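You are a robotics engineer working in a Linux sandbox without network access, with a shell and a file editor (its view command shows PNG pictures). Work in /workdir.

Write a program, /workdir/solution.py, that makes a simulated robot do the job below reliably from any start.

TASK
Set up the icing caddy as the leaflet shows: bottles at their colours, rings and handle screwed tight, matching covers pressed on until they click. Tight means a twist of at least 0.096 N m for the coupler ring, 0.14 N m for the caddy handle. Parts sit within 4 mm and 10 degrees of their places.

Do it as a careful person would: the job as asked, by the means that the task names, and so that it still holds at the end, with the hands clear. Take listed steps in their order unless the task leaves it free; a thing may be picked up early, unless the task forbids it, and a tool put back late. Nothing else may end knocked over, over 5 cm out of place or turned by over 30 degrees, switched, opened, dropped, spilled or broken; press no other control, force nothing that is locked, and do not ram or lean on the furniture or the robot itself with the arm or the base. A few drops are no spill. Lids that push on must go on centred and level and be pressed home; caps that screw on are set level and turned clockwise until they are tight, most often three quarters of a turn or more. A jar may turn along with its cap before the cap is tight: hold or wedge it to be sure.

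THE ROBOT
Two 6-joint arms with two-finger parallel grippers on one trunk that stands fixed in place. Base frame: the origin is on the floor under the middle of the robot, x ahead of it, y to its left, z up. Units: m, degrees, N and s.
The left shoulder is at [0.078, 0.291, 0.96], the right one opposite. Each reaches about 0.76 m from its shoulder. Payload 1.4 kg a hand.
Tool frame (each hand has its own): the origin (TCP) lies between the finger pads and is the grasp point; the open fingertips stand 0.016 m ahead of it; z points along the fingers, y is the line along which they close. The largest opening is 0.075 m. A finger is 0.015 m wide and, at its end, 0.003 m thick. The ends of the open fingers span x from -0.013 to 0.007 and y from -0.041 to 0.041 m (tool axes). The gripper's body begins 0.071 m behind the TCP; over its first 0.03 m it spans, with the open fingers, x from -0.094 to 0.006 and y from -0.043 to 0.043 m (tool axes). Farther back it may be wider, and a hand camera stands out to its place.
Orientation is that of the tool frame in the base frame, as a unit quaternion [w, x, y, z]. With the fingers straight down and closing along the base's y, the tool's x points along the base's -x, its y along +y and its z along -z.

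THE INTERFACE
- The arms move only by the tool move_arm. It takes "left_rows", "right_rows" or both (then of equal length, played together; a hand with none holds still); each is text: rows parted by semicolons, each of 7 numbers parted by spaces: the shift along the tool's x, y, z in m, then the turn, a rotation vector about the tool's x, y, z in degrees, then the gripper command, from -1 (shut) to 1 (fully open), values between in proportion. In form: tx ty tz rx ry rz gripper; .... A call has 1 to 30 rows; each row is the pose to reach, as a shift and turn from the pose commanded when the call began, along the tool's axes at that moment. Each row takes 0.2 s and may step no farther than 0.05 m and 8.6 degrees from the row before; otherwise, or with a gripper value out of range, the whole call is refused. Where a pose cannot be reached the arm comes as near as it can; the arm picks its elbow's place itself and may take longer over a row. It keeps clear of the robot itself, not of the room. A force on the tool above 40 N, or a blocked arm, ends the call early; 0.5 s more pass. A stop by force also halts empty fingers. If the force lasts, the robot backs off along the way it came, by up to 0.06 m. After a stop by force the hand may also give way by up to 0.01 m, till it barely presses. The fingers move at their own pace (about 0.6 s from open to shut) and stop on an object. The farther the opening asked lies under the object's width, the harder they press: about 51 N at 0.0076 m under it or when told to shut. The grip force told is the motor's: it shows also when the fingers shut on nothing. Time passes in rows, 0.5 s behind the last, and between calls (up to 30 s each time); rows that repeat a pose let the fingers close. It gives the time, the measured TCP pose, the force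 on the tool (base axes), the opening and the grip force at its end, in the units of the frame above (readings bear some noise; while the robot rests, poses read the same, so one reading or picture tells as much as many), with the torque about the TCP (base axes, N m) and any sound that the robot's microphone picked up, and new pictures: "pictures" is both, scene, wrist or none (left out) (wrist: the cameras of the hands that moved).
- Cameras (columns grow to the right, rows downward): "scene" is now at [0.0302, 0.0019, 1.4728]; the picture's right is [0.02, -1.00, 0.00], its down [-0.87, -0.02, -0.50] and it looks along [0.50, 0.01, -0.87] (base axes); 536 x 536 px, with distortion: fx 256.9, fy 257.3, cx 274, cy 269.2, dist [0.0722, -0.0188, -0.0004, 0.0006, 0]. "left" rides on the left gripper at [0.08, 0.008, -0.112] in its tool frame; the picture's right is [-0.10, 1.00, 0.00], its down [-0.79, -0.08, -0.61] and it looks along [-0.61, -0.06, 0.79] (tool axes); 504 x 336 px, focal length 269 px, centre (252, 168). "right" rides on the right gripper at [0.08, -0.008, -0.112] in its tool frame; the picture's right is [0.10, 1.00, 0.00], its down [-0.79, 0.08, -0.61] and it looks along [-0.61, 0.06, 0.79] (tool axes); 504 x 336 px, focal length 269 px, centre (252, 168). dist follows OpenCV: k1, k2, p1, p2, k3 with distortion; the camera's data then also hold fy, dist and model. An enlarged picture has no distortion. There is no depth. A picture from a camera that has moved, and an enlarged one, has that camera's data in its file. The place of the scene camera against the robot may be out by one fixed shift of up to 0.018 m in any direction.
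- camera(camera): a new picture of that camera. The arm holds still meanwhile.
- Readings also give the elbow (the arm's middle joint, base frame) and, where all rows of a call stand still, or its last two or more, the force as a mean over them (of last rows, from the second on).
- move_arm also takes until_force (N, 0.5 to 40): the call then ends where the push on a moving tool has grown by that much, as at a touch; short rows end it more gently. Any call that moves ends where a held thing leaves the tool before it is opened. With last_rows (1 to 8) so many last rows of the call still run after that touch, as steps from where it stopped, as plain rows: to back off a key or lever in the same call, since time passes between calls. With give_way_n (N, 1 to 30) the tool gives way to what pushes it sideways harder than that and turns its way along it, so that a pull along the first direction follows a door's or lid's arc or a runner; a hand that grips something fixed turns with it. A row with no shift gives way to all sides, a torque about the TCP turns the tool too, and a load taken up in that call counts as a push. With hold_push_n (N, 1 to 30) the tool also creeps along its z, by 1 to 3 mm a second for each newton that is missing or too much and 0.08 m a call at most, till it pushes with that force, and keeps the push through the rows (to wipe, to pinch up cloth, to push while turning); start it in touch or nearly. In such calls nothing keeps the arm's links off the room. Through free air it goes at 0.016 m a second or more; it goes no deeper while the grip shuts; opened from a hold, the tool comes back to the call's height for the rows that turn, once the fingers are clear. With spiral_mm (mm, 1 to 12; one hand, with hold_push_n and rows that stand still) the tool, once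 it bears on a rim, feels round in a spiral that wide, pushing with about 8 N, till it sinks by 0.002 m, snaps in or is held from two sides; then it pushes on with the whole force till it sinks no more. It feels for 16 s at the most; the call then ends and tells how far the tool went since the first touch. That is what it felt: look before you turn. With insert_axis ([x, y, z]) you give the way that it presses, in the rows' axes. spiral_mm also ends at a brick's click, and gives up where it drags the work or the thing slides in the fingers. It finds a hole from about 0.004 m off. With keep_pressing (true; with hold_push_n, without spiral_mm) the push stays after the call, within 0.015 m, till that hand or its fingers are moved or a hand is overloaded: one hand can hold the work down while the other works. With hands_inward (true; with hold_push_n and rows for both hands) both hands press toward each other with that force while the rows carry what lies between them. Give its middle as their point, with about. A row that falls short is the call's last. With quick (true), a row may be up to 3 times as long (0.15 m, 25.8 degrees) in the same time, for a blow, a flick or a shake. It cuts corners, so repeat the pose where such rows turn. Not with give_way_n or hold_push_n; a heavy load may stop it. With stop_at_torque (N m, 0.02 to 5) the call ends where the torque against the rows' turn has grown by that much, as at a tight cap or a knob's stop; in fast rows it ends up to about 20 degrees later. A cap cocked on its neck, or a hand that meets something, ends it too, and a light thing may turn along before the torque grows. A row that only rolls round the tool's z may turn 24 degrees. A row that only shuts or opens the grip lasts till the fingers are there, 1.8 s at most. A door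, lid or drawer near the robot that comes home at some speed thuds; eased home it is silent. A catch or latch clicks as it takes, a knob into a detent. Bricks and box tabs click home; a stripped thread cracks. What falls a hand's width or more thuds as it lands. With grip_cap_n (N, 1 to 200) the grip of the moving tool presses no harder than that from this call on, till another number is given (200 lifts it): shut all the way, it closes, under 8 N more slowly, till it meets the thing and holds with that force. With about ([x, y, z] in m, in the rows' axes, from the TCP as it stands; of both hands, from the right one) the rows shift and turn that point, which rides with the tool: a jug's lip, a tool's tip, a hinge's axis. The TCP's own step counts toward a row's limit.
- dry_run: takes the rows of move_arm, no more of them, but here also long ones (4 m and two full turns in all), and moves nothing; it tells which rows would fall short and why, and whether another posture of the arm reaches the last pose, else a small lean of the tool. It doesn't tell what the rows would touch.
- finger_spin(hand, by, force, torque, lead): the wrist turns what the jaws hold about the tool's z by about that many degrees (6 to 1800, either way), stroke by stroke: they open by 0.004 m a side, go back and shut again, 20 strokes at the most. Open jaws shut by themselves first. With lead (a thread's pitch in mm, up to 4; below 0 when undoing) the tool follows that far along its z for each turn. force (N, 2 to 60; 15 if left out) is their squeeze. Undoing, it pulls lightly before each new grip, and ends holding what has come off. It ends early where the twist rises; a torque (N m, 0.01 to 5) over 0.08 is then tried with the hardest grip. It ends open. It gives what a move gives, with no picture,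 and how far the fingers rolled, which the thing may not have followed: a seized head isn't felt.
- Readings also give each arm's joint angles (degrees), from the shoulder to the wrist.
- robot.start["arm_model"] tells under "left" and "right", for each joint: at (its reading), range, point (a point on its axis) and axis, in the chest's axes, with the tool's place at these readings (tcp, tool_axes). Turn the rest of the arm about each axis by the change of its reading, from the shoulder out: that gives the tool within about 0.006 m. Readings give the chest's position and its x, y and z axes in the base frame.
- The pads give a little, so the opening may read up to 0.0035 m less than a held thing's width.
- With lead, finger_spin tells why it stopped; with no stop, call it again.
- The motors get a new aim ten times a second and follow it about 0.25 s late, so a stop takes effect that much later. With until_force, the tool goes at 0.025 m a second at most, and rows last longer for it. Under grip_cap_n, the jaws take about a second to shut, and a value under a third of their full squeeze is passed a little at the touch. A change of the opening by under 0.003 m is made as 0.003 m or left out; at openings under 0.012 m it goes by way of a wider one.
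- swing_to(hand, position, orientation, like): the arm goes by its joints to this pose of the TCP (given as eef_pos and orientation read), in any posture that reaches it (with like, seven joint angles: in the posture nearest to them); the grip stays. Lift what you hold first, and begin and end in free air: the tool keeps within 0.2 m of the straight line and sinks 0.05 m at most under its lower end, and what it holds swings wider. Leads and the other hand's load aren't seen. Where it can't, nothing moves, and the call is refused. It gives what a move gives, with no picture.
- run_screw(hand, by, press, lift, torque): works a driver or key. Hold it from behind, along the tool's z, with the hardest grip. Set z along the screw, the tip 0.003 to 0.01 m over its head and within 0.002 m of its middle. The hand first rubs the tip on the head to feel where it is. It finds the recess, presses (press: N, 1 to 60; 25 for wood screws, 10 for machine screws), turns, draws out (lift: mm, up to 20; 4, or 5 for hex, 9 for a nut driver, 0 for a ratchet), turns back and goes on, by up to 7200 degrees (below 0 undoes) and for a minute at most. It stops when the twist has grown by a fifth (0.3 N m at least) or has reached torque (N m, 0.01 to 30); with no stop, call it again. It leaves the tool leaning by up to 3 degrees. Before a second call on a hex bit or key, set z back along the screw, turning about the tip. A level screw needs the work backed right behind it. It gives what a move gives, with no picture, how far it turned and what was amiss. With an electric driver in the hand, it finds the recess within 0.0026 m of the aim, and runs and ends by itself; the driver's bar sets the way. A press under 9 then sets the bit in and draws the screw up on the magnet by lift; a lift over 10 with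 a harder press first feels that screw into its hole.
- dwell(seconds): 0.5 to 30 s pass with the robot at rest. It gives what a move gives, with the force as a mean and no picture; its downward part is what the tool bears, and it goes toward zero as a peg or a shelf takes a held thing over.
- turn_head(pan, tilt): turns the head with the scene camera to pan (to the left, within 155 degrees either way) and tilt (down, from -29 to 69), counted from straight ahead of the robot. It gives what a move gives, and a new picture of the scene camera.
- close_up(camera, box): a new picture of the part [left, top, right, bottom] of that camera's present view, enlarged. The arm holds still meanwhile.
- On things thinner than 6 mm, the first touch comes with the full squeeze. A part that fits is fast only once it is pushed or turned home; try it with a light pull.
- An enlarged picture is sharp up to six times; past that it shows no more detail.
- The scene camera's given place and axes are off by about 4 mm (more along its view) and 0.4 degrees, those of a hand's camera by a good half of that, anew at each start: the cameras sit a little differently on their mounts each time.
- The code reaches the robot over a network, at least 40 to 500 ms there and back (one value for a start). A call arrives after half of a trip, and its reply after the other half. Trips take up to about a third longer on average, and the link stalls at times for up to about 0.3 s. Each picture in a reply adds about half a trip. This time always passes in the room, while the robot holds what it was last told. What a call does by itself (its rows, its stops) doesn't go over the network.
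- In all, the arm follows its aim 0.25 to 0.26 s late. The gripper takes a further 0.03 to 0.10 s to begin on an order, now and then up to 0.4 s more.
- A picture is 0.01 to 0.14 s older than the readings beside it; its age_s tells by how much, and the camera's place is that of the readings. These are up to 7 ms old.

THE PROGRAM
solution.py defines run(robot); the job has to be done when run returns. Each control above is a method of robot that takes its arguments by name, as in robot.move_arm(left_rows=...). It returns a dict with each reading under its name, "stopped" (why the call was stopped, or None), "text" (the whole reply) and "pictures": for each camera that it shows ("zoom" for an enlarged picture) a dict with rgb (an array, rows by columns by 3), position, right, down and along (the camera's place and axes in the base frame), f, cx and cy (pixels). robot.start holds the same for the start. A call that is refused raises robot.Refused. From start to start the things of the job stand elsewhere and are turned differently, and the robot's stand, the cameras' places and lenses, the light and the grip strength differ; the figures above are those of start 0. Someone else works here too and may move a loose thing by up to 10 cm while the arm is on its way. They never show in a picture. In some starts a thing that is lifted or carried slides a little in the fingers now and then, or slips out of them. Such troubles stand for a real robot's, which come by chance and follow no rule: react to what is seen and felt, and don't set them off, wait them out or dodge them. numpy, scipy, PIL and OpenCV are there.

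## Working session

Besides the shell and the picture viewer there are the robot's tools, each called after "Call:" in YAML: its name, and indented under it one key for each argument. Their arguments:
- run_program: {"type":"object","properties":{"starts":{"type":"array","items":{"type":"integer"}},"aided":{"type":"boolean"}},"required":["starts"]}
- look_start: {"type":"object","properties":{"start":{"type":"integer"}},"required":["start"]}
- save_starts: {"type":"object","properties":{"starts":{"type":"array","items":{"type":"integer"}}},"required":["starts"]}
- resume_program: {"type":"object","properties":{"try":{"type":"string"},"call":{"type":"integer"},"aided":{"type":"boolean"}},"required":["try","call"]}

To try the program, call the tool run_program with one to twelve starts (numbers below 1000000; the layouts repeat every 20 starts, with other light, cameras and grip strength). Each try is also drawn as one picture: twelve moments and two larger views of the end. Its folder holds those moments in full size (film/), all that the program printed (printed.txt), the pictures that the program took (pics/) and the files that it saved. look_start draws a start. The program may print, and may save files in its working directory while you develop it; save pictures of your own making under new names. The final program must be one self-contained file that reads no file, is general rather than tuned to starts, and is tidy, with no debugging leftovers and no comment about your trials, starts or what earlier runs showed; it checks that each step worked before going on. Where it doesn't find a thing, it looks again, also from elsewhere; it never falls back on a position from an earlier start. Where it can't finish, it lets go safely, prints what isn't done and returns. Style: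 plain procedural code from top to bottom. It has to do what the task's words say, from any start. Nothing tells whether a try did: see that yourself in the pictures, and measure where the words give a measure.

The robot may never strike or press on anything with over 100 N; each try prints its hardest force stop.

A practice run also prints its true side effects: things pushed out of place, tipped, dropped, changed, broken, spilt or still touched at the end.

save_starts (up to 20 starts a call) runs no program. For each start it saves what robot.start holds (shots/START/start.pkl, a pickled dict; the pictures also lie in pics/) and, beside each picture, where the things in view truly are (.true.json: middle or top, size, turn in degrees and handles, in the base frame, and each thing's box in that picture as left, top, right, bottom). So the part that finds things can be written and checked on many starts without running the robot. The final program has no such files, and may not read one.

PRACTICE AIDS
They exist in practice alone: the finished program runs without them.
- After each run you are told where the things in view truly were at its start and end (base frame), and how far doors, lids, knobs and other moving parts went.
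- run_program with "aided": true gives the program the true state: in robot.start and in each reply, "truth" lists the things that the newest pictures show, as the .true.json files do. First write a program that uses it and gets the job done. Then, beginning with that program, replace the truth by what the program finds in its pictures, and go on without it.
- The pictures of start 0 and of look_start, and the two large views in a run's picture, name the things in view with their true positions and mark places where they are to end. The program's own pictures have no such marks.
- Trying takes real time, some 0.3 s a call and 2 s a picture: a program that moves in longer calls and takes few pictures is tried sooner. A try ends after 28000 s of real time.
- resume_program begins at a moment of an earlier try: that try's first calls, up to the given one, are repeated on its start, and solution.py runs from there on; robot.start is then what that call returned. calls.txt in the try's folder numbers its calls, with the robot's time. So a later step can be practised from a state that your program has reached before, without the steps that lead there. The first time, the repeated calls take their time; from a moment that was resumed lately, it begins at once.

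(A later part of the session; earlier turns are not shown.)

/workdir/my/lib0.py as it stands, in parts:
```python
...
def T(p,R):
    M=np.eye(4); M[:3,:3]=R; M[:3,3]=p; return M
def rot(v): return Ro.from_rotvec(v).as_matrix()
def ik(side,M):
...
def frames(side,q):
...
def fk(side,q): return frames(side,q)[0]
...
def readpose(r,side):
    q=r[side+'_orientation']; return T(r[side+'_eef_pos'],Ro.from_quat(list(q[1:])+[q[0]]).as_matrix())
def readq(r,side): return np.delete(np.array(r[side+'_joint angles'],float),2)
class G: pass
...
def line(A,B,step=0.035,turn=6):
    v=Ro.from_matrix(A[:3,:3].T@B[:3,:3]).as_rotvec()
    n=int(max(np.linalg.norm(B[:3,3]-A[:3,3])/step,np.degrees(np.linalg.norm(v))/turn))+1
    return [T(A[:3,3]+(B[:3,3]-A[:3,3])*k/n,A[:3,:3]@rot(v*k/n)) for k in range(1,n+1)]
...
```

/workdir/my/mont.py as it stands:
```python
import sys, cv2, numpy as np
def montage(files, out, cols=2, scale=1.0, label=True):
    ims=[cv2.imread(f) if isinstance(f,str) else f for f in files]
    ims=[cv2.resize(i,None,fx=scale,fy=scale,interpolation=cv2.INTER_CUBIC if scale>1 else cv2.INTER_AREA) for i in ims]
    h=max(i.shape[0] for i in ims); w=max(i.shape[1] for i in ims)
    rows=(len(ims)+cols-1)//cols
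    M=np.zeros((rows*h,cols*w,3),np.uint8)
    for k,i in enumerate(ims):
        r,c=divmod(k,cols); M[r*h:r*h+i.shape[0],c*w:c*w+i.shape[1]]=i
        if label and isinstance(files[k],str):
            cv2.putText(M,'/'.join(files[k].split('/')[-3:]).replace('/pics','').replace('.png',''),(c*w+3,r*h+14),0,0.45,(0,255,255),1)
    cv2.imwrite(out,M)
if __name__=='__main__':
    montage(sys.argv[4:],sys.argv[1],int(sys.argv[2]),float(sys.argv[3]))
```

View /workdir/my/a.png

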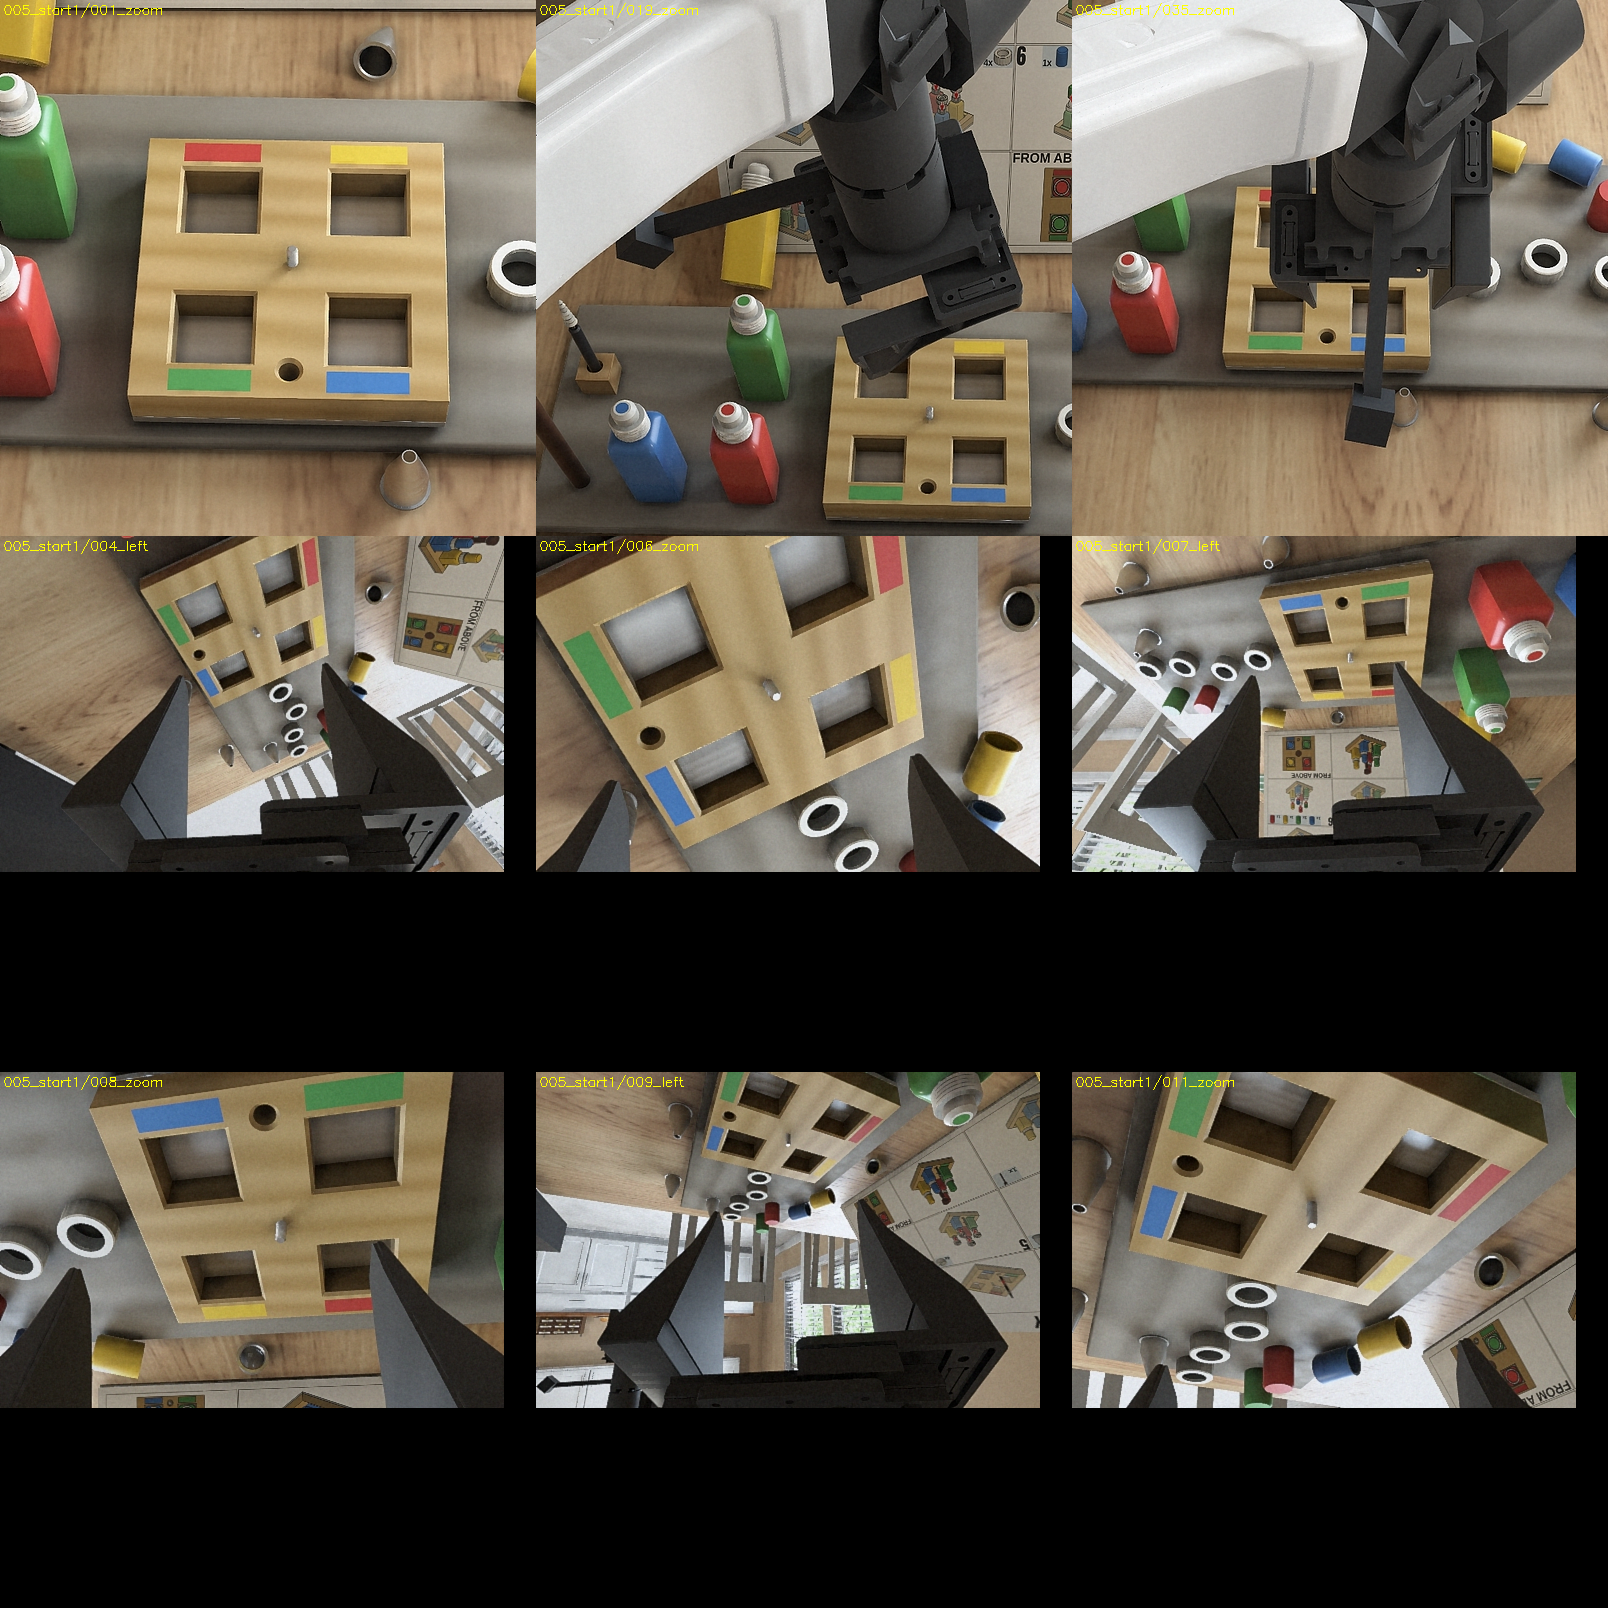

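```bash
cd /workdir; cat > my/v0.py <<'EOF'
import sys; sys.path.insert(0,'/workdir/my')
from lib0 import *
import cv2
np.set_printoptions(precision=4,suppress=True,linewidth=160)
def camT(c): 
    R=np.column_stack([c['right'],c['down'],c['along']]); u,_,v=np.linalg.svd(R); return T(c['position'],u@v)
def proj(c,M,P):
    d=(np.asarray(P)-M[:3,3])@M[:3,:3]
    return np.stack([c['cx']+c['f']*d[...,0]/d[...,2], c['cy']+c['f']*d[...,1]/d[...,2]],-1)
def rect(c,M,x0,x1,y0,y1,z,res):
    xs=np.arange(x1,x0,-res); ys=np.arange(y1,y0,-res)
    X,Y=np.meshgrid(xs,ys,indexing='ij'); uv=proj(c,M,np.stack([X,Y,0*X+z],-1)).astype(np.float32)
    return cv2.remap(c['rgb'],uv[...,0],uv[...,1],cv2.INTER_CUBIC)
def show(f,im): cv2.imwrite(f,np.ascontiguousarray(im[...,::-1]))
EOF
cat > my/t.py <<'EOF'
from v0 import *
L=pickle.load(open('runs/005_start1/log.pkl','rb'))
c=L[0][2]['pictures']['zoom']; M=camT(c)
im=rect(c,M,0.37,0.58,-0.07,0.14,0.794,0.0002)
for k in range(0,1050,50):
    cv2.line(im,(k,0),(k,12),(255,0,0)); cv2.line(im,(0,k),(12,k),(255,0,0))
show('my/a.png',im)
for n,k,r,cmd in L[2:14]:
    if n=='move_arm':
        D=readpose(r,'left'); print(r['t'],(D[:3,3]-cmd['left'][:3,3])*1000,Ro.from_matrix(D[:3,:3]@cmd['left'][:3,:3].T).as_rotvec(degrees=True),r['left_contact_force'],r['left_ft_torque'])
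print(L[3][2]['text']); print(L[3][2].keys())
EOF
python3 my/t.py
```

```text
2.0 [-0.8 -1.1 -3.1] [-0.4843  1.3326  0.1674] [1.3, 0.7, 0.8] [0.02, 0.07, -0.01]
6.4 [-1.2592  1.7317  0.6339] [-0.3997  0.2387  0.5625] [-1.9, 2.2, -1.1] [-0.06, -0.03, 0.05]
11.0 [ 3.8131 -0.7605 -2.9462] [ 0.1209  0.269  -0.2392] [0.3, 0.5, -0.9] [-0.04, -0.02, -0.04]
14.2 [ 3.1241 -1.5678 -0.285 ] [ 0.2973 -0.3559  0.2634] [-0.1, -0.4, 0.0] [0.01, 0.0, 0.05]
18.5 [1.4734 0.8825 1.1287] [-0.3839 -0.2223 -0.1729] [0.6, 0.0, 0.5] [-0.05, 0.02, -0.06]
21.7 [-0.5833  0.2218  1.3221] [-0.0219 -0.2918  0.2704] [-4.0, 3.4, -2.5] [0.01, -0.01, 0.03]
24.9 [-0.3152 -1.0552 -4.4782] [0.7396 0.6327 0.2217] [3.6, -2.3, 1.3] [0.03, 0.05, 0.0]
t: 6.4
left_eef_pos: [0.4412, 0.1104, 0.9534]
left_orientation: [0.127, 0.767, 0.629, 0.028]
left_contact_force: [-1.9, 2.2, -1.1]
left_ft_torque: [-0.06, -0.03, 0.05]
left_gripper_width: 0.075
left_grip_force: 0.1
left_joint angles: [31.3, 23.4, 0.0, 82.9, 58.8, 88.2, -69.7]
left_elbow: [0.1671, 0.235, 1.202]
right_eef_pos: [0.2815, -0.4368, 0.9896]
right_orientation: [0.0, 0.002, 1.0, -0.008]
right_contact_force: [0.1, 0.1, 0.2]
right_ft_torque: [0.02, -0.01, -0.01]
right_gripper_width: 0.075
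right_grip_force: 0.1
right_joint angles: [-26.9, 5.4, 0.0, 96.7, 77.5, 90.8, -26.6]
right_elbow: [0.1, -0.32, 1.223]
left joints allow a turn about the tool's z of: [40.0, -190.0]
chest position: [-0.0002, -0.0001, 0.96]
chest axes: [[1.0, 0.0, 0.0], [0.0, 1.0, 0.0], [0.0, 0.0, 1.0]]
head pan, tilt: [0.9, 64.4]
dict_keys(['stopped', 'text', 't', 'left_eef_pos', 'left_orientation', 'left_contact_force', 'left_ft_torque', 'left_gripper_width', 'left_grip_force', 'left_joint angles', 'left_elbow', 'right_eef_pos', 'right_orientation', 'right_contact_force', 'right_ft_torque', 'right_gripper_width', 'right_grip_force', 'right_joint angles', 'right_elbow', "left joints allow a turn about the tool's z of", 'chest position', 'chest axes', 'head pan, tilt', 'truth', 'pictures'])
```

View /workdir/my/a.png

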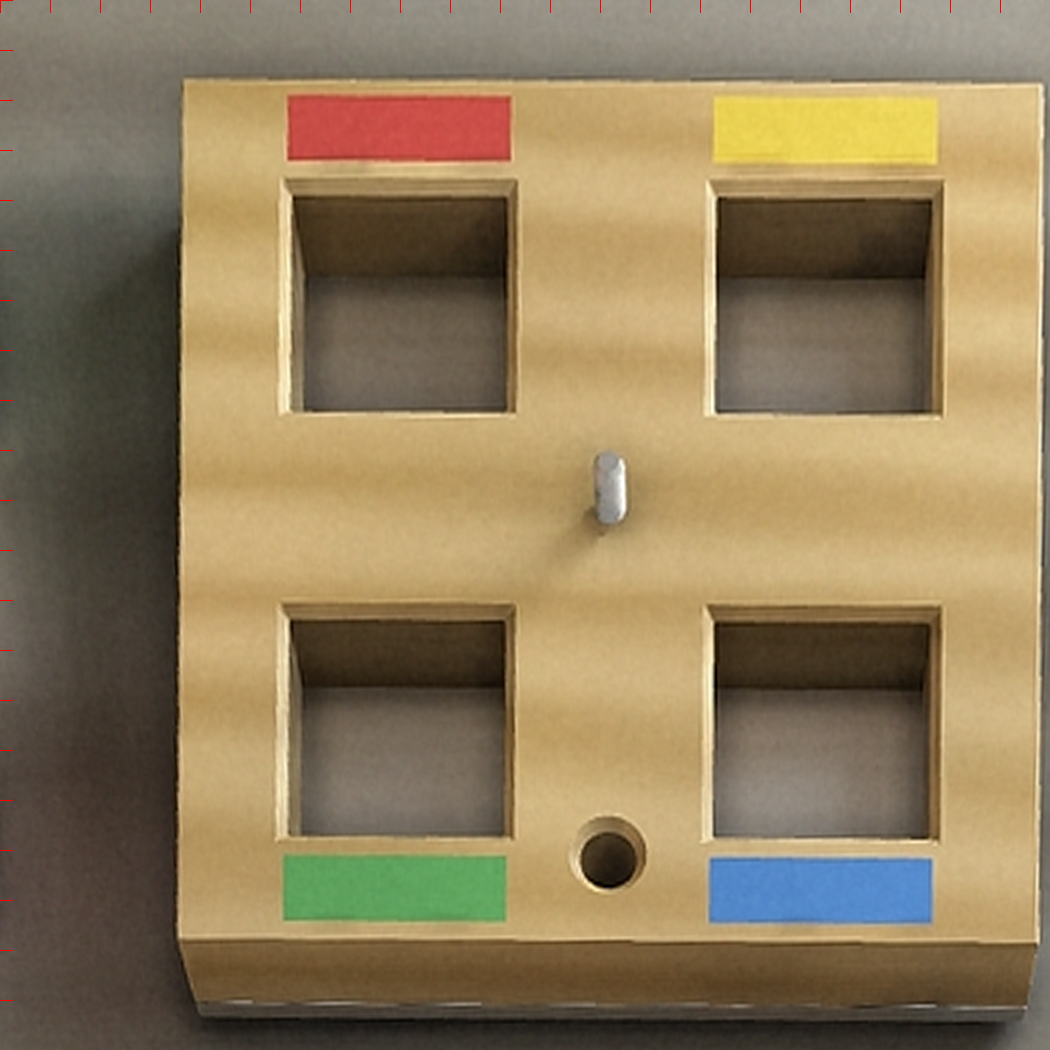

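```bash
cd /workdir; cat > my/v1.py <<'EOF'
from v0 import *
from scipy.optimize import least_squares
from scipy.ndimage import map_coordinates, gaussian_filter1d
def lab(c):
    if 'lab' not in c:
        L=cv2.cvtColor(cv2.GaussianBlur(c['rgb'],(0,0),0.7).astype(np.float32)/255,cv2.COLOR_RGB2Lab)
        c['lab']=L
    return c['lab']
def sample(img,uv):
    uv=uv.astype(np.float32)
    return cv2.remap(img,uv[...,0]-OFF,uv[...,1]-OFF,cv2.INTER_LINEAR,borderMode=cv2.BORDER_REPLICATE)
OFF=0.5
def search(c,uv,n,reach,w=(1,1,1),near=1.0):
    t=np.stack([-n[:,1],n[:,0]],1); s=np.arange(-reach-1,reach+1.01,0.5)
    prof=sum(sample(lab(c),uv[:,None]+s[None,:,None]*n[:,None]+k*t[:,None]) for k in(-1.5,0,1.5))/3
    gr=np.linalg.norm((prof[:,2:]-prof[:,:-2])*w,axis=2); s=s[1:-1]
    pk=(gr[:,1:-1]>=gr[:,:-2])&(gr[:,1:-1]>gr[:,2:])
    sc=np.where(pk,np.minimum(gr[:,1:-1],15)*np.exp(-0.5*(s[1:-1]/(near*reach))**2),0)
    j=sc.argmax(1)+1; i=np.arange(len(j)); a,b,d=gr[i,j-1],gr[i,j],gr[i,j+1]
    off=s[j]+0.25*(a-d)/np.minimum(a-2*b+d,-1e-6)
    H,W=c['rgb'].shape[:2]
    ok=(sc.max(1)>1.2)&(uv[:,0]>3)&(uv[:,0]<W-3)&(uv[:,1]>3)&(uv[:,1]<H-3)
    return off,ok
def seg(a,b,n):
    a,b=np.array(a,float),np.array(b,float); k=(np.arange(n)+0.5)/n
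    k=0.06+0.88*k
    return a+(b-a)*k[:,None], np.tile((b-a)/np.linalg.norm(b-a),(n,1))
def rectangle(cx,cy,hx,hy,z,nx,ny):
    c=[(cx-hx,cy-hy,z),(cx+hx,cy-hy,z),(cx+hx,cy+hy,z),(cx-hx,cy+hy,z)]
    return [seg(c[k],c[(k+1)%4],(nx,ny)[k%2]) for k in range(4)]
def circle(c,r,n):
    a=np.arange(n)*2*np.pi/n
    return np.array(c)+r*np.stack([np.cos(a),np.sin(a),0*a],1), np.stack([-np.sin(a),np.cos(a),0*a],1)
GEO=dict(half=.085,pitch=.0422,mouth=.0234,lx=.075,lhx=.0064,lhy=.022)
def caddy(G):
    E=rectangle(0,0,G['half'],G['half'],0,24,24); kind=[0]*4
    for sx in(-1,1):
        for sy in(-1,1):
            E+=rectangle(sx*G['lx'],sy*G['pitch'],G['lhx'],G['lhy'],0,4,12); kind+=[1]*4
            E+=rectangle(sx*G['pitch'],sy*G['pitch'],G['mouth'],G['mouth'],0,8,8); kind+=[2]*4
    return np.vstack([e[0] for e in E]),np.vstack([e[1] for e in E]),np.concatenate([[k]*len(e[0]) for k,e in zip(kind,E)])
def delta(x): return T(x[:3],rot(x[3:6]))
def measure(c,M,P,D,reach,**k):
    uv=proj(c,M,P); t=proj(c,M,P+1e-4*D)-uv; t/=np.linalg.norm(t,axis=1)[:,None]+1e-12
    n=np.stack([t[:,1],-t[:,0]],1); off,ok=search(c,uv,n,reach,**k)
    return uv+off[:,None]*n,n,ok
def fitcam(cs,M,P,D,reaches=(8,5,3,2),**k):
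    for reach in reaches:
        ms=[measure(c,M,P,D,reach,**k) for c in cs]
        def res(x):
            N=delta(x)@M
            return np.concatenate([((proj(c,N,P[ok])-uv[ok])*n[ok]).sum(1) for c,(uv,n,ok) in zip(cs,ms)])
        s=least_squares(res,np.zeros(6),loss='cauchy',f_scale=reach/6,x_scale=[.001]*3+[.005]*3)
        M=delta(s.x)@M
    return M,s.fun,ms
def labels(c):
    hsv=cv2.cvtColor(c['rgb'],cv2.COLOR_RGB2HSV).astype(int); h,s,v=hsv[...,0],hsv[...,1],hsv[...,2]
    return {'r':((h<7)|(h>172))&(s>90)&(v>50),'g':(h>45)&(h<85)&(s>60)&(v>40),'b':(h>98)&(h<120)&(s>80)&(v>50),'y':(h>23)&(h<35)&(s>90)&(v>80)}
def coarse(c,M,G=GEO):
    """turn of the camera that lays labels on their colours"""
    ms=labels(c); best=[]
    pts={k:np.array([[sx*G['lx']+a*G['lhx']*.7,sy*G['pitch']+b*G['lhy']*.8,0] for a in(-1,0,1) for b in(-1,-.5,0,.5,1)]) for k,(sx,sy) in dict(r=(1,1),y=(1,-1),g=(-1,1),b=(-1,-1)).items()}
    sm={k:cv2.GaussianBlur(m.astype(np.float32),(0,0),2)-0.7*cv2.GaussianBlur(m.astype(np.float32),(0,0),14) for k,m in ms.items()}
    a=np.radians(np.arange(-7,7.1,0.35)); V=np.stack(np.meshgrid(a,a,np.radians([-6,-4,-2,0,2,4,6])),-1).reshape(-1,3)
    Rs=Ro.from_rotvec(V).as_matrix(); tot=0
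    for k in pts:
        d=np.einsum('pi,nij->npj',(pts[k]-M[:3,3])@M[:3,:3],Rs)
        uv=(d[...,:2]/d[...,2:]*c['f']+[c['cx'],c['cy']]).astype(np.float32)
        tot=tot+cv2.remap(sm[k],uv[...,0],uv[...,1],cv2.INTER_LINEAR).mean(1)
    return M@T([0,0,0],Rs[tot.argmax()])
def draw(c,M,P,col=(255,0,255),im=None,k=1):
    im=cv2.resize(c['rgb'],None,fx=k,fy=k,interpolation=cv2.INTER_CUBIC) if im is None else im
    for u,v in proj(c,M,P)*k:
        if 0<=u<im.shape[1] and 0<=v<im.shape[0]: im[int(v),int(u)]=col; im[int(v),max(int(u)-1,0)]=col
    return im
EOF
cat > my/t.py <<'EOF'
from v1 import *
from mont import montage
out={}
for st,cy in((1,0.03),(8,-0.02)):
    L=pickle.load(open(f'runs/005_start{st}/log.pkl','rb'))
    C=T([0.47,cy,0.794],np.eye(3)); P,D,K=caddy(GEO); ims=[]; data=[]
    for i,(n,k,r,cmd) in enumerate(L):
        if n=='move_arm' and k.get('pictures')=='wrist' and L[i+1][0]=='close_up':
            side=L[i+1][1]['camera']; c=r['pictures'][side]; z=L[i+1][2]['pictures']['zoom']
            M0=np.linalg.inv(C)@camT(c); M=coarse(c,M0)
            M,f,_=fitcam([c],M,P[K==1],D[K==1],(6,5,4),w=(.3,1,1)); M,f,_=fitcam([c],M,P[K<2],D[K<2],(4,3,2))
            M,f,ms=fitcam([c,z],M,P[K<2],D[K<2],(4,3,2,2))
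            E=Ro.from_matrix(M[:3,:3]@M0[:3,:3].T).as_rotvec(degrees=True)
            good=(abs(f)<.5).sum()
            print(st,side,i,good,len(f),round(np.median(abs(f)),2),((M[:3,3]-M0[:3,3])*1000).round(1),E.round(2))
            ims.append(draw(z,M,P)[...,::-1]); data.append(dict(side=side,M=M,M0=M0,q=readq(r,side),c=c,z=z,good=good,r=r,cmd=cmd[side]))
    out[st]=data
    if st==1: montage(ims[:12],'my/a.png',3,1.0)
pickle.dump(out,open('my/cal.pkl','wb'))
EOF
python3 my/t.py | awk 'NR<=30 || NR>80'
```

```text
1 left 3 386 399 0.1 [-12.4  -4.9  -3.1] [-2.16 -4.02 -1.2 ]
1 left 5 333 413 0.23 [-14.1  -5.   -9.9] [-1.96 -4.01 -0.98]
1 left 7 350 398 0.18 [-8.6 -3.2 -5.9] [-0.88 -5.22 -0.96]
1 left 9 313 391 0.2 [-14.8  -6.   -4.4] [-1.58 -3.79 -0.96]
1 left 11 332 390 0.21 [-15.7  -5.5 -12.4] [-2.01 -4.2  -1.36]
1 left 13 328 362 0.24 [-12.7  -5.3  -8.5] [-2.42 -3.92 -1.48]
1 left 16 294 348 0.14 [-11.7  -4.7  -7.8] [-2.18 -3.94 -1.22]
1 left 18 372 436 0.17 [-14.4  -5.9  -8.6] [-1.78 -4.2  -1.29]
1 left 20 233 387 0.39 [-12.   -3.9 -11.4] [-1.79 -4.64 -1.35]
1 left 22 210 362 0.44 [-12.1  -3.4 -10.3] [-1.85 -4.34 -1.23]
1 left 24 393 420 0.14 [-12.3  -3.5  -8.3] [-2.45 -3.81 -1.27]
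1 left 26 356 437 0.16 [-14.4  -7.1  -9.1] [-2.18 -3.16 -1.13]
1 left 29 302 354 0.18 [-13.2  -5.9  -9.4] [-2.35 -3.84 -1.53]
1 left 31 283 427 0.31 [-13.4  -5.7  -9.2] [-2.03 -3.81 -1.15]
1 left 33 339 419 0.23 [-12.2  -3.9 -10.7] [-1.93 -4.53 -1.43]
1 left 35 301 352 0.16 [-11.6  -4.8  -8.2] [-2.18 -4.   -1.29]
1 left 37 342 379 0.11 [-16.5  -4.3 -11.3] [-1.65 -4.41 -1.44]
1 left 39 393 410 0.12 [-14.   -6.4  -2.5] [-2.25 -3.82 -1.49]
1 left 42 296 334 0.14 [-12.9  -4.4 -10.8] [-2.13 -4.09 -1.19]
1 left 44 198 365 0.46 [-14.6  -8.  -10.8] [-2.23 -3.28 -1.48]
1 left 46 358 401 0.13 [-12.3  -2.8 -11.3] [-1.67 -4.65 -1.11]
1 left 48 408 425 0.12 [ -6.6  -3.4 -10.6] [-1.4  -4.68 -1.17]
1 right 53 302 399 0.14 [-10.9   9.6 -12.1] [-0.65 -1.9  -2.2 ]
1 right 55 405 415 0.13 [-11.1  -0.3  -5.2] [-0.16 -0.66 -1.76]
1 right 57 356 438 0.15 [-7.4  5.  -8.7] [-0.02 -1.15 -1.95]
1 right 59 337 412 0.16 [-12.8  10.9 -12.1] [-0.85 -2.02 -2.02]
1 right 61 410 446 0.2 [-10.3  -0.1  -7. ] [ 0.2 -1.  -1.9]
1 right 63 325 411 0.25 [-13.1   7.4 -12.1] [-0.48 -2.33 -2.  ]
1 right 66 358 447 0.3 [-10.1   1.5  -7.2] [-0.58 -0.35 -1.66]
1 right 68 358 439 0.29 [-8.1  6.3 -9. ] [-0.65 -1.37 -1.89]
8 right 83 342 437 0.26 [-16.7   6.8  -4.8] [ 1.35 -2.    0.71]
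8 right 85 372 435 0.21 [-17.7   6.6  -7.9] [ 1.61 -2.    0.84]
8 right 87 337 427 0.31 [-16.9   3.5  -9.6] [ 1.71 -2.25  0.8 ]
8 right 89 358 411 0.19 [-13.1   0.7  -7.7] [ 1.55 -2.49  0.88]
8 right 92 290 388 0.25 [-15.4   3.3  -8.6] [ 1.57 -2.09  0.53]
8 right 94 140 378 0.72 [ 0.  -9.5 -3.8] [3.43 0.61 2.28]
8 right 96 344 434 0.18 [-15.3   2.1  -6.6] [ 1.38 -2.35  0.92]
8 right 98 271 380 0.35 [-2.6  0.6  3.4] [1.5  0.47 1.14]
```

View /workdir/my/a.png

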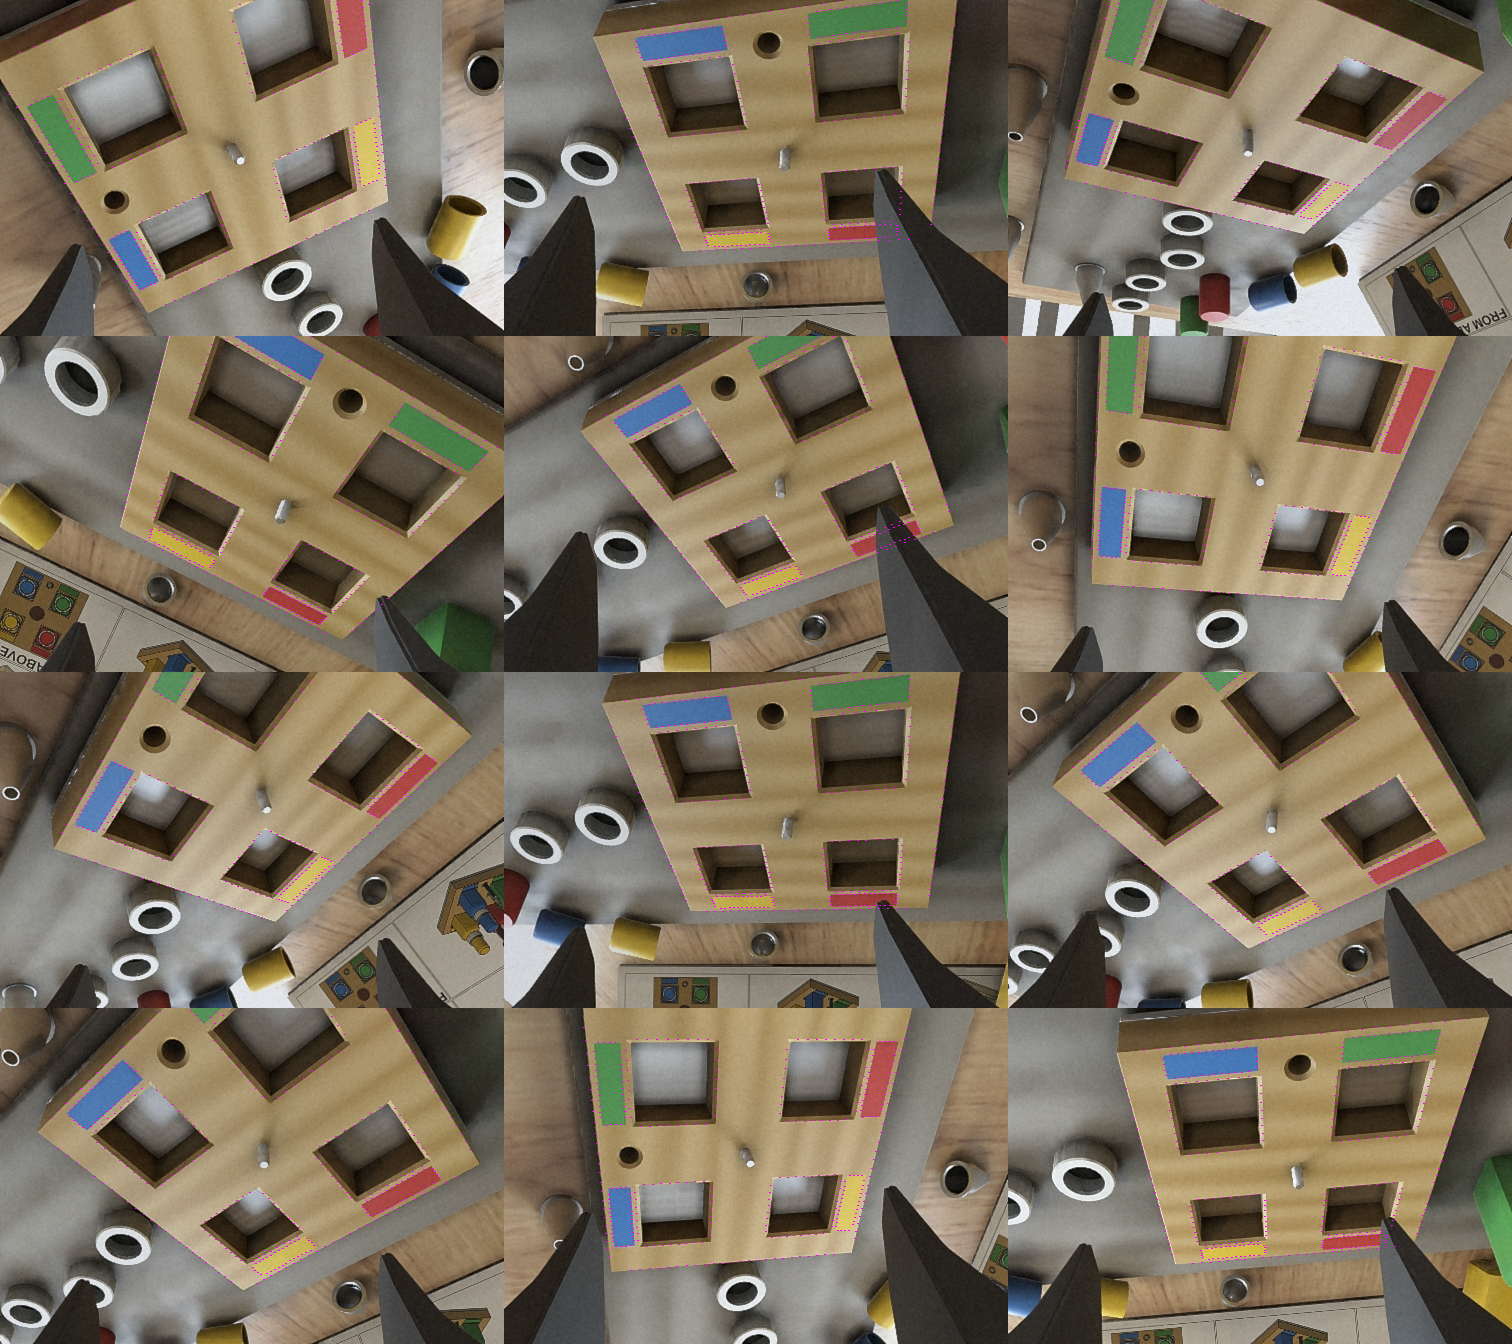

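```bash
cd /workdir; cat > my/t.py <<'EOF'
import v1
from v1 import *
from scipy.sparse import lil_matrix
out=pickle.load(open('my/cal.pkl','rb'))
data=[d for st in out for d in out[st] if d['good']>280]
print(len(data))
for d in data[:10]:
    D=np.linalg.inv(camT(d['c']))@camT(d['z']); print((D[:3,3]*1000).round(2),Ro.from_matrix(D[:3,:3]).as_rotvec(degrees=True).round(2),d['c']['age_s'],d['z']['age_s'],d['z']['f'])
keys=list(GEO); G=dict(GEO)
for it in range(2):
    P,D,K=caddy(G)
    ms=[measure(d['z'],d['M'],P,D,3) for d in data]
    def res(x):
        g=dict(G); g.update({k:G[k]+x[i] for i,k in enumerate(keys) if k!='half'}); P,_,_=caddy(g); o=[]
        for j,(d,(uv,n,ok)) in enumerate(zip(data,ms)):
            N=delta(x[6+6*j:12+6*j])@d['M']; o.append(((proj(d['z'],N,P[ok])-uv[ok])*n[ok]).sum(1))
        return np.concatenate(o)
    S=lil_matrix((sum(m[2].sum() for m in ms),6+6*len(data)),dtype=int); r=0
    for j,m in enumerate(ms):
        n=m[2].sum(); S[r:r+n,:6]=1; S[r:r+n,6+6*j:12+6*j]=1; r+=n
    s=least_squares(res,np.zeros(6+6*len(data)),jac_sparsity=S,loss='cauchy',f_scale=.3,x_scale=1e-3,max_nfev=30)
    G.update({k:G[k]+s.x[i] for i,k in enumerate(keys) if k!='half'})
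    for j,d in enumerate(data): d['M']=delta(s.x[6+6*j:12+6*j])@d['M']
    print({k:round(v*1000,2) for k,v in G.items()},np.median(abs(s.fun)))
P,D,K=caddy(G)
for d in data[:24]:
    Mz,f,_=fitcam([d['z']],d['M'],P[K<2],D[K<2],(3,2,2)); Mc,f2,_=fitcam([d['c']],d['M'],P[K<2],D[K<2],(3,2,2))
    E=np.linalg.inv(Mz)@Mc; ctr=proj(d['c'],Mc,[0,0,0])-proj(d['c'],Mz,[0,0,0])
    print(np.median(abs(f)).round(2),np.median(abs(f2)).round(2),(E[:3,3]*1000).round(2),Ro.from_matrix(E[:3,:3]).as_rotvec(degrees=True).round(2),ctr.round(2))
EOF
time python3 my/t.py
```

```text
73
[0.15 0.09 0.28] [ 0.02 -0.05  0.02] 0.042 0.026 565.5
[-0.3  -0.18 -0.46] [-0.02  0.1  -0.18] 0.043 0.037 565.5
[ 0.31 -0.12 -0.39] [-0.01  0.08 -0.03] 0.043 0.021 565.5
[-0.19 -0.12  0.1 ] [-0.02  0.04  0.01] 0.05 0.038 565.5
[ 0.18 -0.   -0.14] [-0.01  0.01 -0.02] 0.05 0.028 565.5
[-0.04  0.13 -0.3 ] [-0.03  0.04  0.02] 0.02 0.041 565.5
[ 0.04 -0.13 -0.01] [ 0.01 -0.03 -0.  ] 0.024 0.039 565.5
[ 0.1   0.   -0.02] [ 0.01  0.01 -0.01] 0.02 0.041 565.5
[ 0.29 -0.15  0.06] [ 0.01 -0.09  0.11] 0.044 0.028 565.5
[-0.01 -0.08  0.06] [ 0.01 -0.    0.03] 0.037 0.041 565.5
{'half': 85.0, 'pitch': np.float64(42.06), 'mouth': np.float64(23.33), 'lx': np.float64(75.04), 'lhx': np.float64(6.48), 'lhy': np.float64(22.02)} 0.1700720267671854
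{'half': 85.0, 'pitch': np.float64(42.06), 'mouth': np.float64(23.32), 'lx': np.float64(75.04), 'lhx': np.float64(6.48), 'lhy': np.float64(22.02)} 0.1645859297466085
0.08 0.08 [-0.23  0.31  0.12] [ 0.04  0.06 -0.01] [-0.04 -0.08]
0.09 0.11 [ 0.75 -0.69  0.41] [-0.14 -0.12  0.18] [-0.17 -0.27]
0.14 0.09 [-0.82 -0.11  0.2 ] [-0.03  0.16  0.  ] [-0.06 -0.16]
0.15 0.12 [1.27 0.3  0.42] [ 0.11 -0.19 -0.06] [-0.08  0.17]
0.12 0.1 [-0.89 -1.23  0.47] [-0.25  0.17 -0.04] [-0.01 -0.29]
0.11 0.12 [-0.8  -0.62  0.66] [0.   0.1  0.02] [0.22 0.34]
0.11 0.09 [-1.19 -1.1   0.26] [-0.16  0.2   0.07] [-0.03 -0.03]
0.1 0.12 [-0.02 -0.76  0.13] [-0.14 -0.    0.01] [ 0.05 -0.13]
0.12 0.09 [-1.39  0.09  0.28] [ 0.02  0.29 -0.13] [-0.1  -0.03]
0.15 0.11 [ 0.81 -0.4   0.46] [-0.05 -0.09 -0.11] [-0.07  0.04]
0.11 0.08 [-1.56 -0.74  0.  ] [-0.08  0.38 -0.15] [-0.14  0.25]
0.11 0.1 [-0.12 -0.08  0.38] [-0.13  0.08  0.07] [-0.3  -0.67]
0.1 0.07 [-1.26 -0.08 -0.14] [ 0.04  0.18 -0.15] [0.32 0.33]
0.1 0.09 [-1.02 -0.73  0.17] [-0.14  0.15  0.06] [ 0.06 -0.18]
0.08 0.08 [ 0.   -1.12  0.05] [-0.17  0.    0.02] [-0.02  0.03]
0.08 0.07 [0.11 0.52 0.29] [ 0.06  0.05 -0.19] [-0.06 -0.16]
0.12 0.1 [-2.6  -1.44  0.31] [-0.22  0.42  0.16] [0.16 0.01]
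0.12 0.09 [-0.27 -0.9   0.23] [-0.15  0.05  0.04] [-0.02 -0.03]
0.14 0.09 [-0.48  0.28  0.2 ] [0.05 0.08 0.01] [ 0.05 -0.04]
0.12 0.12 [ 1.91  0.85 -0.16] [ 0.13 -0.3  -0.18] [ 0.03 -0.05]
0.12 0.09 [-0.34 -0.22 -0.22] [-0.03  0.04  0.07] [-0.02  0.07]
0.16 0.11 [ 0.11 -0.75  0.24] [-0.12  0.01 -0.1 ] [-0.05 -0.03]
0.12 0.11 [2.04 0.79 0.  ] [ 0.1  -0.32 -0.14] [-0.04 -0.19]
0.14 0.13 [-0.05  0.29 -0.07] [ 0.07  0.   -0.08] [0.1  0.07]
real	0m5.784s
user	0m9.673s
sys	0m0.487s
```

```bash
cd /workdir; sed -i "s/^GEO=.*/GEO=dict(half=.085,pitch=.042,mouth=.0233,lx=.075,lhx=.0065,lhy=.022)/" my/v1.py; cat > my/t.py <<'EOF'
from v1 import *
out=pickle.load(open('my/cal.pkl','rb'))
P,D,K=caddy(GEO)
def handeye(side):
    s=1 if side=='left' else -1
    al=np.array([-0.08,-0.008*s,0.104]); al/=np.linalg.norm(al)
    return al
for st in out:
  for side in('left','right'):
    H=[np.linalg.inv(readpose(d['r'],side))@camT(d['c']) for d in out[st] if d['side']==side]
    print(side,np.mean(H,0)[:3].round(5).tolist(),np.std(H,0).max().round(4))
    Hm=np.mean(H,0); u,_,v=np.linalg.svd(Hm[:3,:3]); Hm[:3,:3]=u@v
    for d in out[st]:
        if d['side']!=side: continue
        d['H']=Hm
        for key in 'cz':
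            M,f,ms=fitcam([d[key]],d['M'],P[K<2],D[K<2],(3,2,2)); uv,n,ok=ms[0]; inl=abs(f)<.5
            J=np.stack([((proj(d[key],delta(e*1e-5)@M,P[K<2][ok])-proj(d[key],M,P[K<2][ok]))*n[ok]).sum(1)/1e-5 for e in np.eye(6)],1)[inl]
            d['obs'+key]=(M,J.T@J,ik(side,camT(d[key])@np.linalg.inv(Hm)),inl.mean())
pickle.dump(out,open('my/cal2.pkl','wb'))
EOF
python3 my/t.py; cat > my/t2.py <<'EOF'
from v1 import *
out=pickle.load(open('my/cal2.pkl','rb'))
def torque(side,q):
    M,pts,axs=frames(side,q); tau=np.zeros(6)
    coms=[(pts[1]+pts[2])/2,(pts[2]+pts[3])/2,(pts[3]+pts[4])/2,pts[4]+0.03*M[:3,2],pts[4]+0.09*M[:3,2]]; ms=[1.47,0.98,0.47,0.4,0.7]
    for k,(c,m) in enumerate(zip(coms,ms)):
        for j in range(k+2): tau[j]+=axs[j]@np.cross(c-pts[j],[0,0,-9.81*m])
    return tau
def logd(A,B):
    E=A@np.linalg.inv(B); return np.r_[E[:3,3],Ro.from_matrix(E[:3,:3]).as_rotvec()]
for st,cy in((1,.03),(8,-.02)):
  data=[d for d in out[st] if d['good']>280]
  for d in data: d['tau']=torque(d['side'],d['obsz'][2]); d['qc']=ik(d['side'],d['cmd'])
  for mode in ('off','off+sag','off+sag+base','off+sag+lash'):
    def model(x,d):
        p=x[4+30*(d['side']=='right'):][:30]; q=d['obsz'][2]
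        dq=p[:6].copy()
        if 'sag' in mode: dq+=p[6:12]*d['tau']
        if 'lash' in mode: dq+=p[24:30]*np.tanh((d['qc']-q)/.1)
        B=delta(p[18:24]*[1e-3,1e-3,1e-3,.01745,.01745,.01745]) if 'base' in mode else np.eye(4)
        C=T(np.array([.47,cy,.794])+x[:3]*1e-3,rot([0,0,x[3]*.01745]))
        return np.linalg.inv(C)@B@fk(d['side'],q+dq)@d['H']@delta(p[12:18]*[1e-3,1e-3,1e-3,.01745,.01745,.01745])
    def res(x):
        o=[]
        for d in data:
            M,I,_,_=d['obsz']; cov=np.linalg.inv(I/1.0**2)+np.diag([1e-4]*3+[2e-4]*3)**2
            o.append(np.linalg.solve(np.linalg.cholesky(cov),logd(model(x,d),M)))
        pr=np.r_[[20,20,20,1],np.tile(np.r_[[3]*6,[1]*6,[2]*3,[.3]*3,[3]*3,[1]*3,[.3]*6],2)]
        return np.r_[np.concatenate(o),x/pr]
    s=least_squares(res,np.zeros(64),loss='soft_l1',f_scale=2,max_nfev=15)
    print(st,mode,'cost',round(s.cost),'C',s.x[:4].round(2))
    for side in('left','right'):
        E=np.array([logd(model(s.x,d),d['obsz'][0]) for d in data if d['side']==side])*[1e3,1e3,1e3,57.3,57.3,57.3]
        p=s.x[4+30*(side=='right'):][:30].round(2)
        print('  ',side,'rms',E.std(0).round(2),'off',p[:6],'sag',p[7:11],'H',p[12:18],p[18:24] if 'base' in mode else '',p[24:] if 'lash' in mode else '')
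EOF
time python3 my/t2.py
```

```text
left [[-0.09817, -0.78625, -0.61007, 0.07985], [0.99517, -0.07768, -0.06001, 0.00765], [-0.00021, -0.61301, 0.79007, -0.11242]] 0.0011
right [[0.09745, -0.78667, -0.60963, 0.0797], [0.99524, 0.07762, 0.05892, -0.00747], [0.00097, -0.61247, 0.79049, -0.11193]] 0.0009
left [[-0.09879, -0.78735, -0.60854, 0.07901], [0.99511, -0.0782, -0.06036, 0.00759], [-6e-05, -0.61153, 0.79122, -0.11224]] 0.0009
right [[0.09611, -0.78688, -0.60957, 0.07964], [0.99537, 0.07601, 0.05882, -0.00807], [4e-05, -0.6124, 0.79055, -0.11195]] 0.0008
1 off cost 863 C [ 16.19 -10.54   6.55  -1.21]
   left rms [1.01 0.9  0.57 0.09 0.12 0.12] off [ 1.44 -0.14 -0.59 -3.52  0.1  -1.15] sag [ 0.  0. -0. -0.] H [-0.69 -0.8   0.88 -0.31  0.17  0.19]  
   right rms [0.84 1.21 1.08 0.15 0.38 0.15] off [-1.27 -0.48  0.55 -0.87  1.08  1.47] sag [ 0. -0. -0.  0.] H [ 0.26 -1.67  1.45 -0.27 -0.16 -0.12]  
1 off+sag cost 2654 C [ 0.9  -0.04  0.46  0.69]
   left rms [1.27 1.71 2.17 0.26 0.24 0.18] off [ 1.11 -0.53 -0.02 -1.35 -0.32  0.11] sag [ 0.02 -0.06 -0.14  1.06] H [-0.16 -0.4  -0.43  0.01 -0.07  0.17]  
   right rms [1.01 1.08 1.39 0.22 0.4  0.14] off [ 0.5  -0.39  0.17 -0.56  0.87  0.89] sag [ 0.01  0.18 -0.61  0.4 ] H [ 0.21 -0.38 -0.25 -0.06 -0.28  0.36]  
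1 off+sag+base cost 1063 C [ 0.29  0.1   1.49 -0.49]
   left rms [1.17 0.84 0.82 0.09 0.13 0.13] off [ 0.84  0.82 -0.28 -5.   -0.01 -0.54] sag [ 0.01  0.22 -0.03  0.59] H [-0.1  -1.    0.31 -0.51 -0.18  0.59] [-0.21 -0.21 -1.03 -0.34 -1.11  0.08] 
   right rms [0.81 1.11 0.97 0.19 0.37 0.12] off [ 0.03  0.31  0.13 -1.67  0.93  1.47] sag [ 0.    0.24 -1.   -0.16] H [ 0.41 -0.6   0.28 -0.25 -0.32  0.33] [-0.08  0.11 -0.45 -0.18 -0.58 -0.26] 
1 off+sag+lash cost 3079 C [0.32 0.05 0.2  0.64]
   left rms [1.45 2.08 2.33 0.36 0.23 0.2 ] off [ 0.99 -0.01 -0.1  -0.83 -0.51  0.05] sag [-0.01 -0.16  0.02  0.36] H [-0.08 -0.16 -0.11  0.1  -0.08  0.07]  [-0.11  0.01 -0.05 -0.   -0.17  0.23]
   right rms [0.83 0.96 1.5  0.29 0.43 0.12] off [ 0.21 -0.08  0.03 -0.27  0.39  0.66] sag [ 0.02  0.09 -0.16  0.34] H [ 0.11 -0.12 -0.12  0.04 -0.22  0.36]  [-0.07 -0.03  0.02  0.01  0.01  0.12]
8 off cost 890 C [10.46 10.99  5.77  1.64]
   left rms [0.7  0.78 0.53 0.09 0.17 0.14] off [-2.45 -0.07  0.52  1.15 -1.28  1.91] sag [-0.  0. -0.  0.] H [-3.27  0.74 -3.16 -0.02  0.11  0.42]  
   right rms [0.79 1.14 0.93 0.19 0.27 0.17] off [ 1.23 -0.25  0.5  -3.1  -0.34 -1.07] sag [-0.  0. -0.  0.] H [ 1.92 -1.01 -4.01 -0.29 -0.04 -0.23]  
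8 off+sag cost 3130 C [ 0.46 -0.12  0.07 -0.69]
   left rms [0.97 0.82 1.09 0.43 0.14 0.13] off [-0.52 -0.38  0.19  0.71 -0.89  1.  ] sag [-0.01  0.23 -0.01  0.31] H [-0.17 -0.12 -0.27  0.28 -0.02 -0.83]  
   right rms [1.49 2.26 2.06 0.42 0.4  0.18] off [ 0.81 -0.11 -0.02 -0.5  -0.53  0.25] sag [-0.03 -0.02 -0.11  0.54] H [ 0.04 -0.22 -0.24  0.5  -0.03  0.21]  
8 off+sag+base cost 2823 C [ 0.08 -0.01  0.06 -0.52]
   left rms [0.99 0.81 1.06 0.38 0.14 0.13] off [-0.25  0.01  0.04  0.11 -0.69  0.68] sag [0.03 0.19 0.06 0.05] H [-0.06 -0.03 -0.04  0.19 -0.04 -0.73] [-0.03 -0.02  0.   -0.07 -0.25  0.41] 
   right rms [1.92 2.41 0.98 0.39 0.4  0.16] off [ 0.35  0.05 -0.07 -0.38 -0.3   0.07] sag [ 0.07 -0.18 -0.04  0.19] H [ 0.01 -0.11 -0.07  0.41  0.05  0.1 ] [-0.04  0.03 -0.06 -0.12 -0.46  0.14] 
8 off+sag+lash cost 2877 C [ 0.32 -0.11  0.06 -0.51]
   left rms [0.87 0.72 1.28 0.45 0.14 0.12] off [-0.39 -0.24  0.15  0.46 -0.64  0.8 ] sag [-0.04  0.28 -0.03  0.23] H [-0.14 -0.1  -0.2   0.34 -0.13 -0.76]  [-0.15 -0.06 -0.07  0.09 -0.15 -0.09]
   right rms [1.66 2.31 1.92 0.45 0.41 0.15] off [ 0.78 -0.04 -0.03 -0.4  -0.59  0.22] sag [-0.03 -0.05 -0.07  0.4 ] H [ 0.04 -0.18 -0.18  0.56  0.04  0.23]  [-0.06 -0.02 -0.07  0.01  0.14  0.12]
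real	0m46.513s
user	0m56.284s
sys	0m0.216s
```

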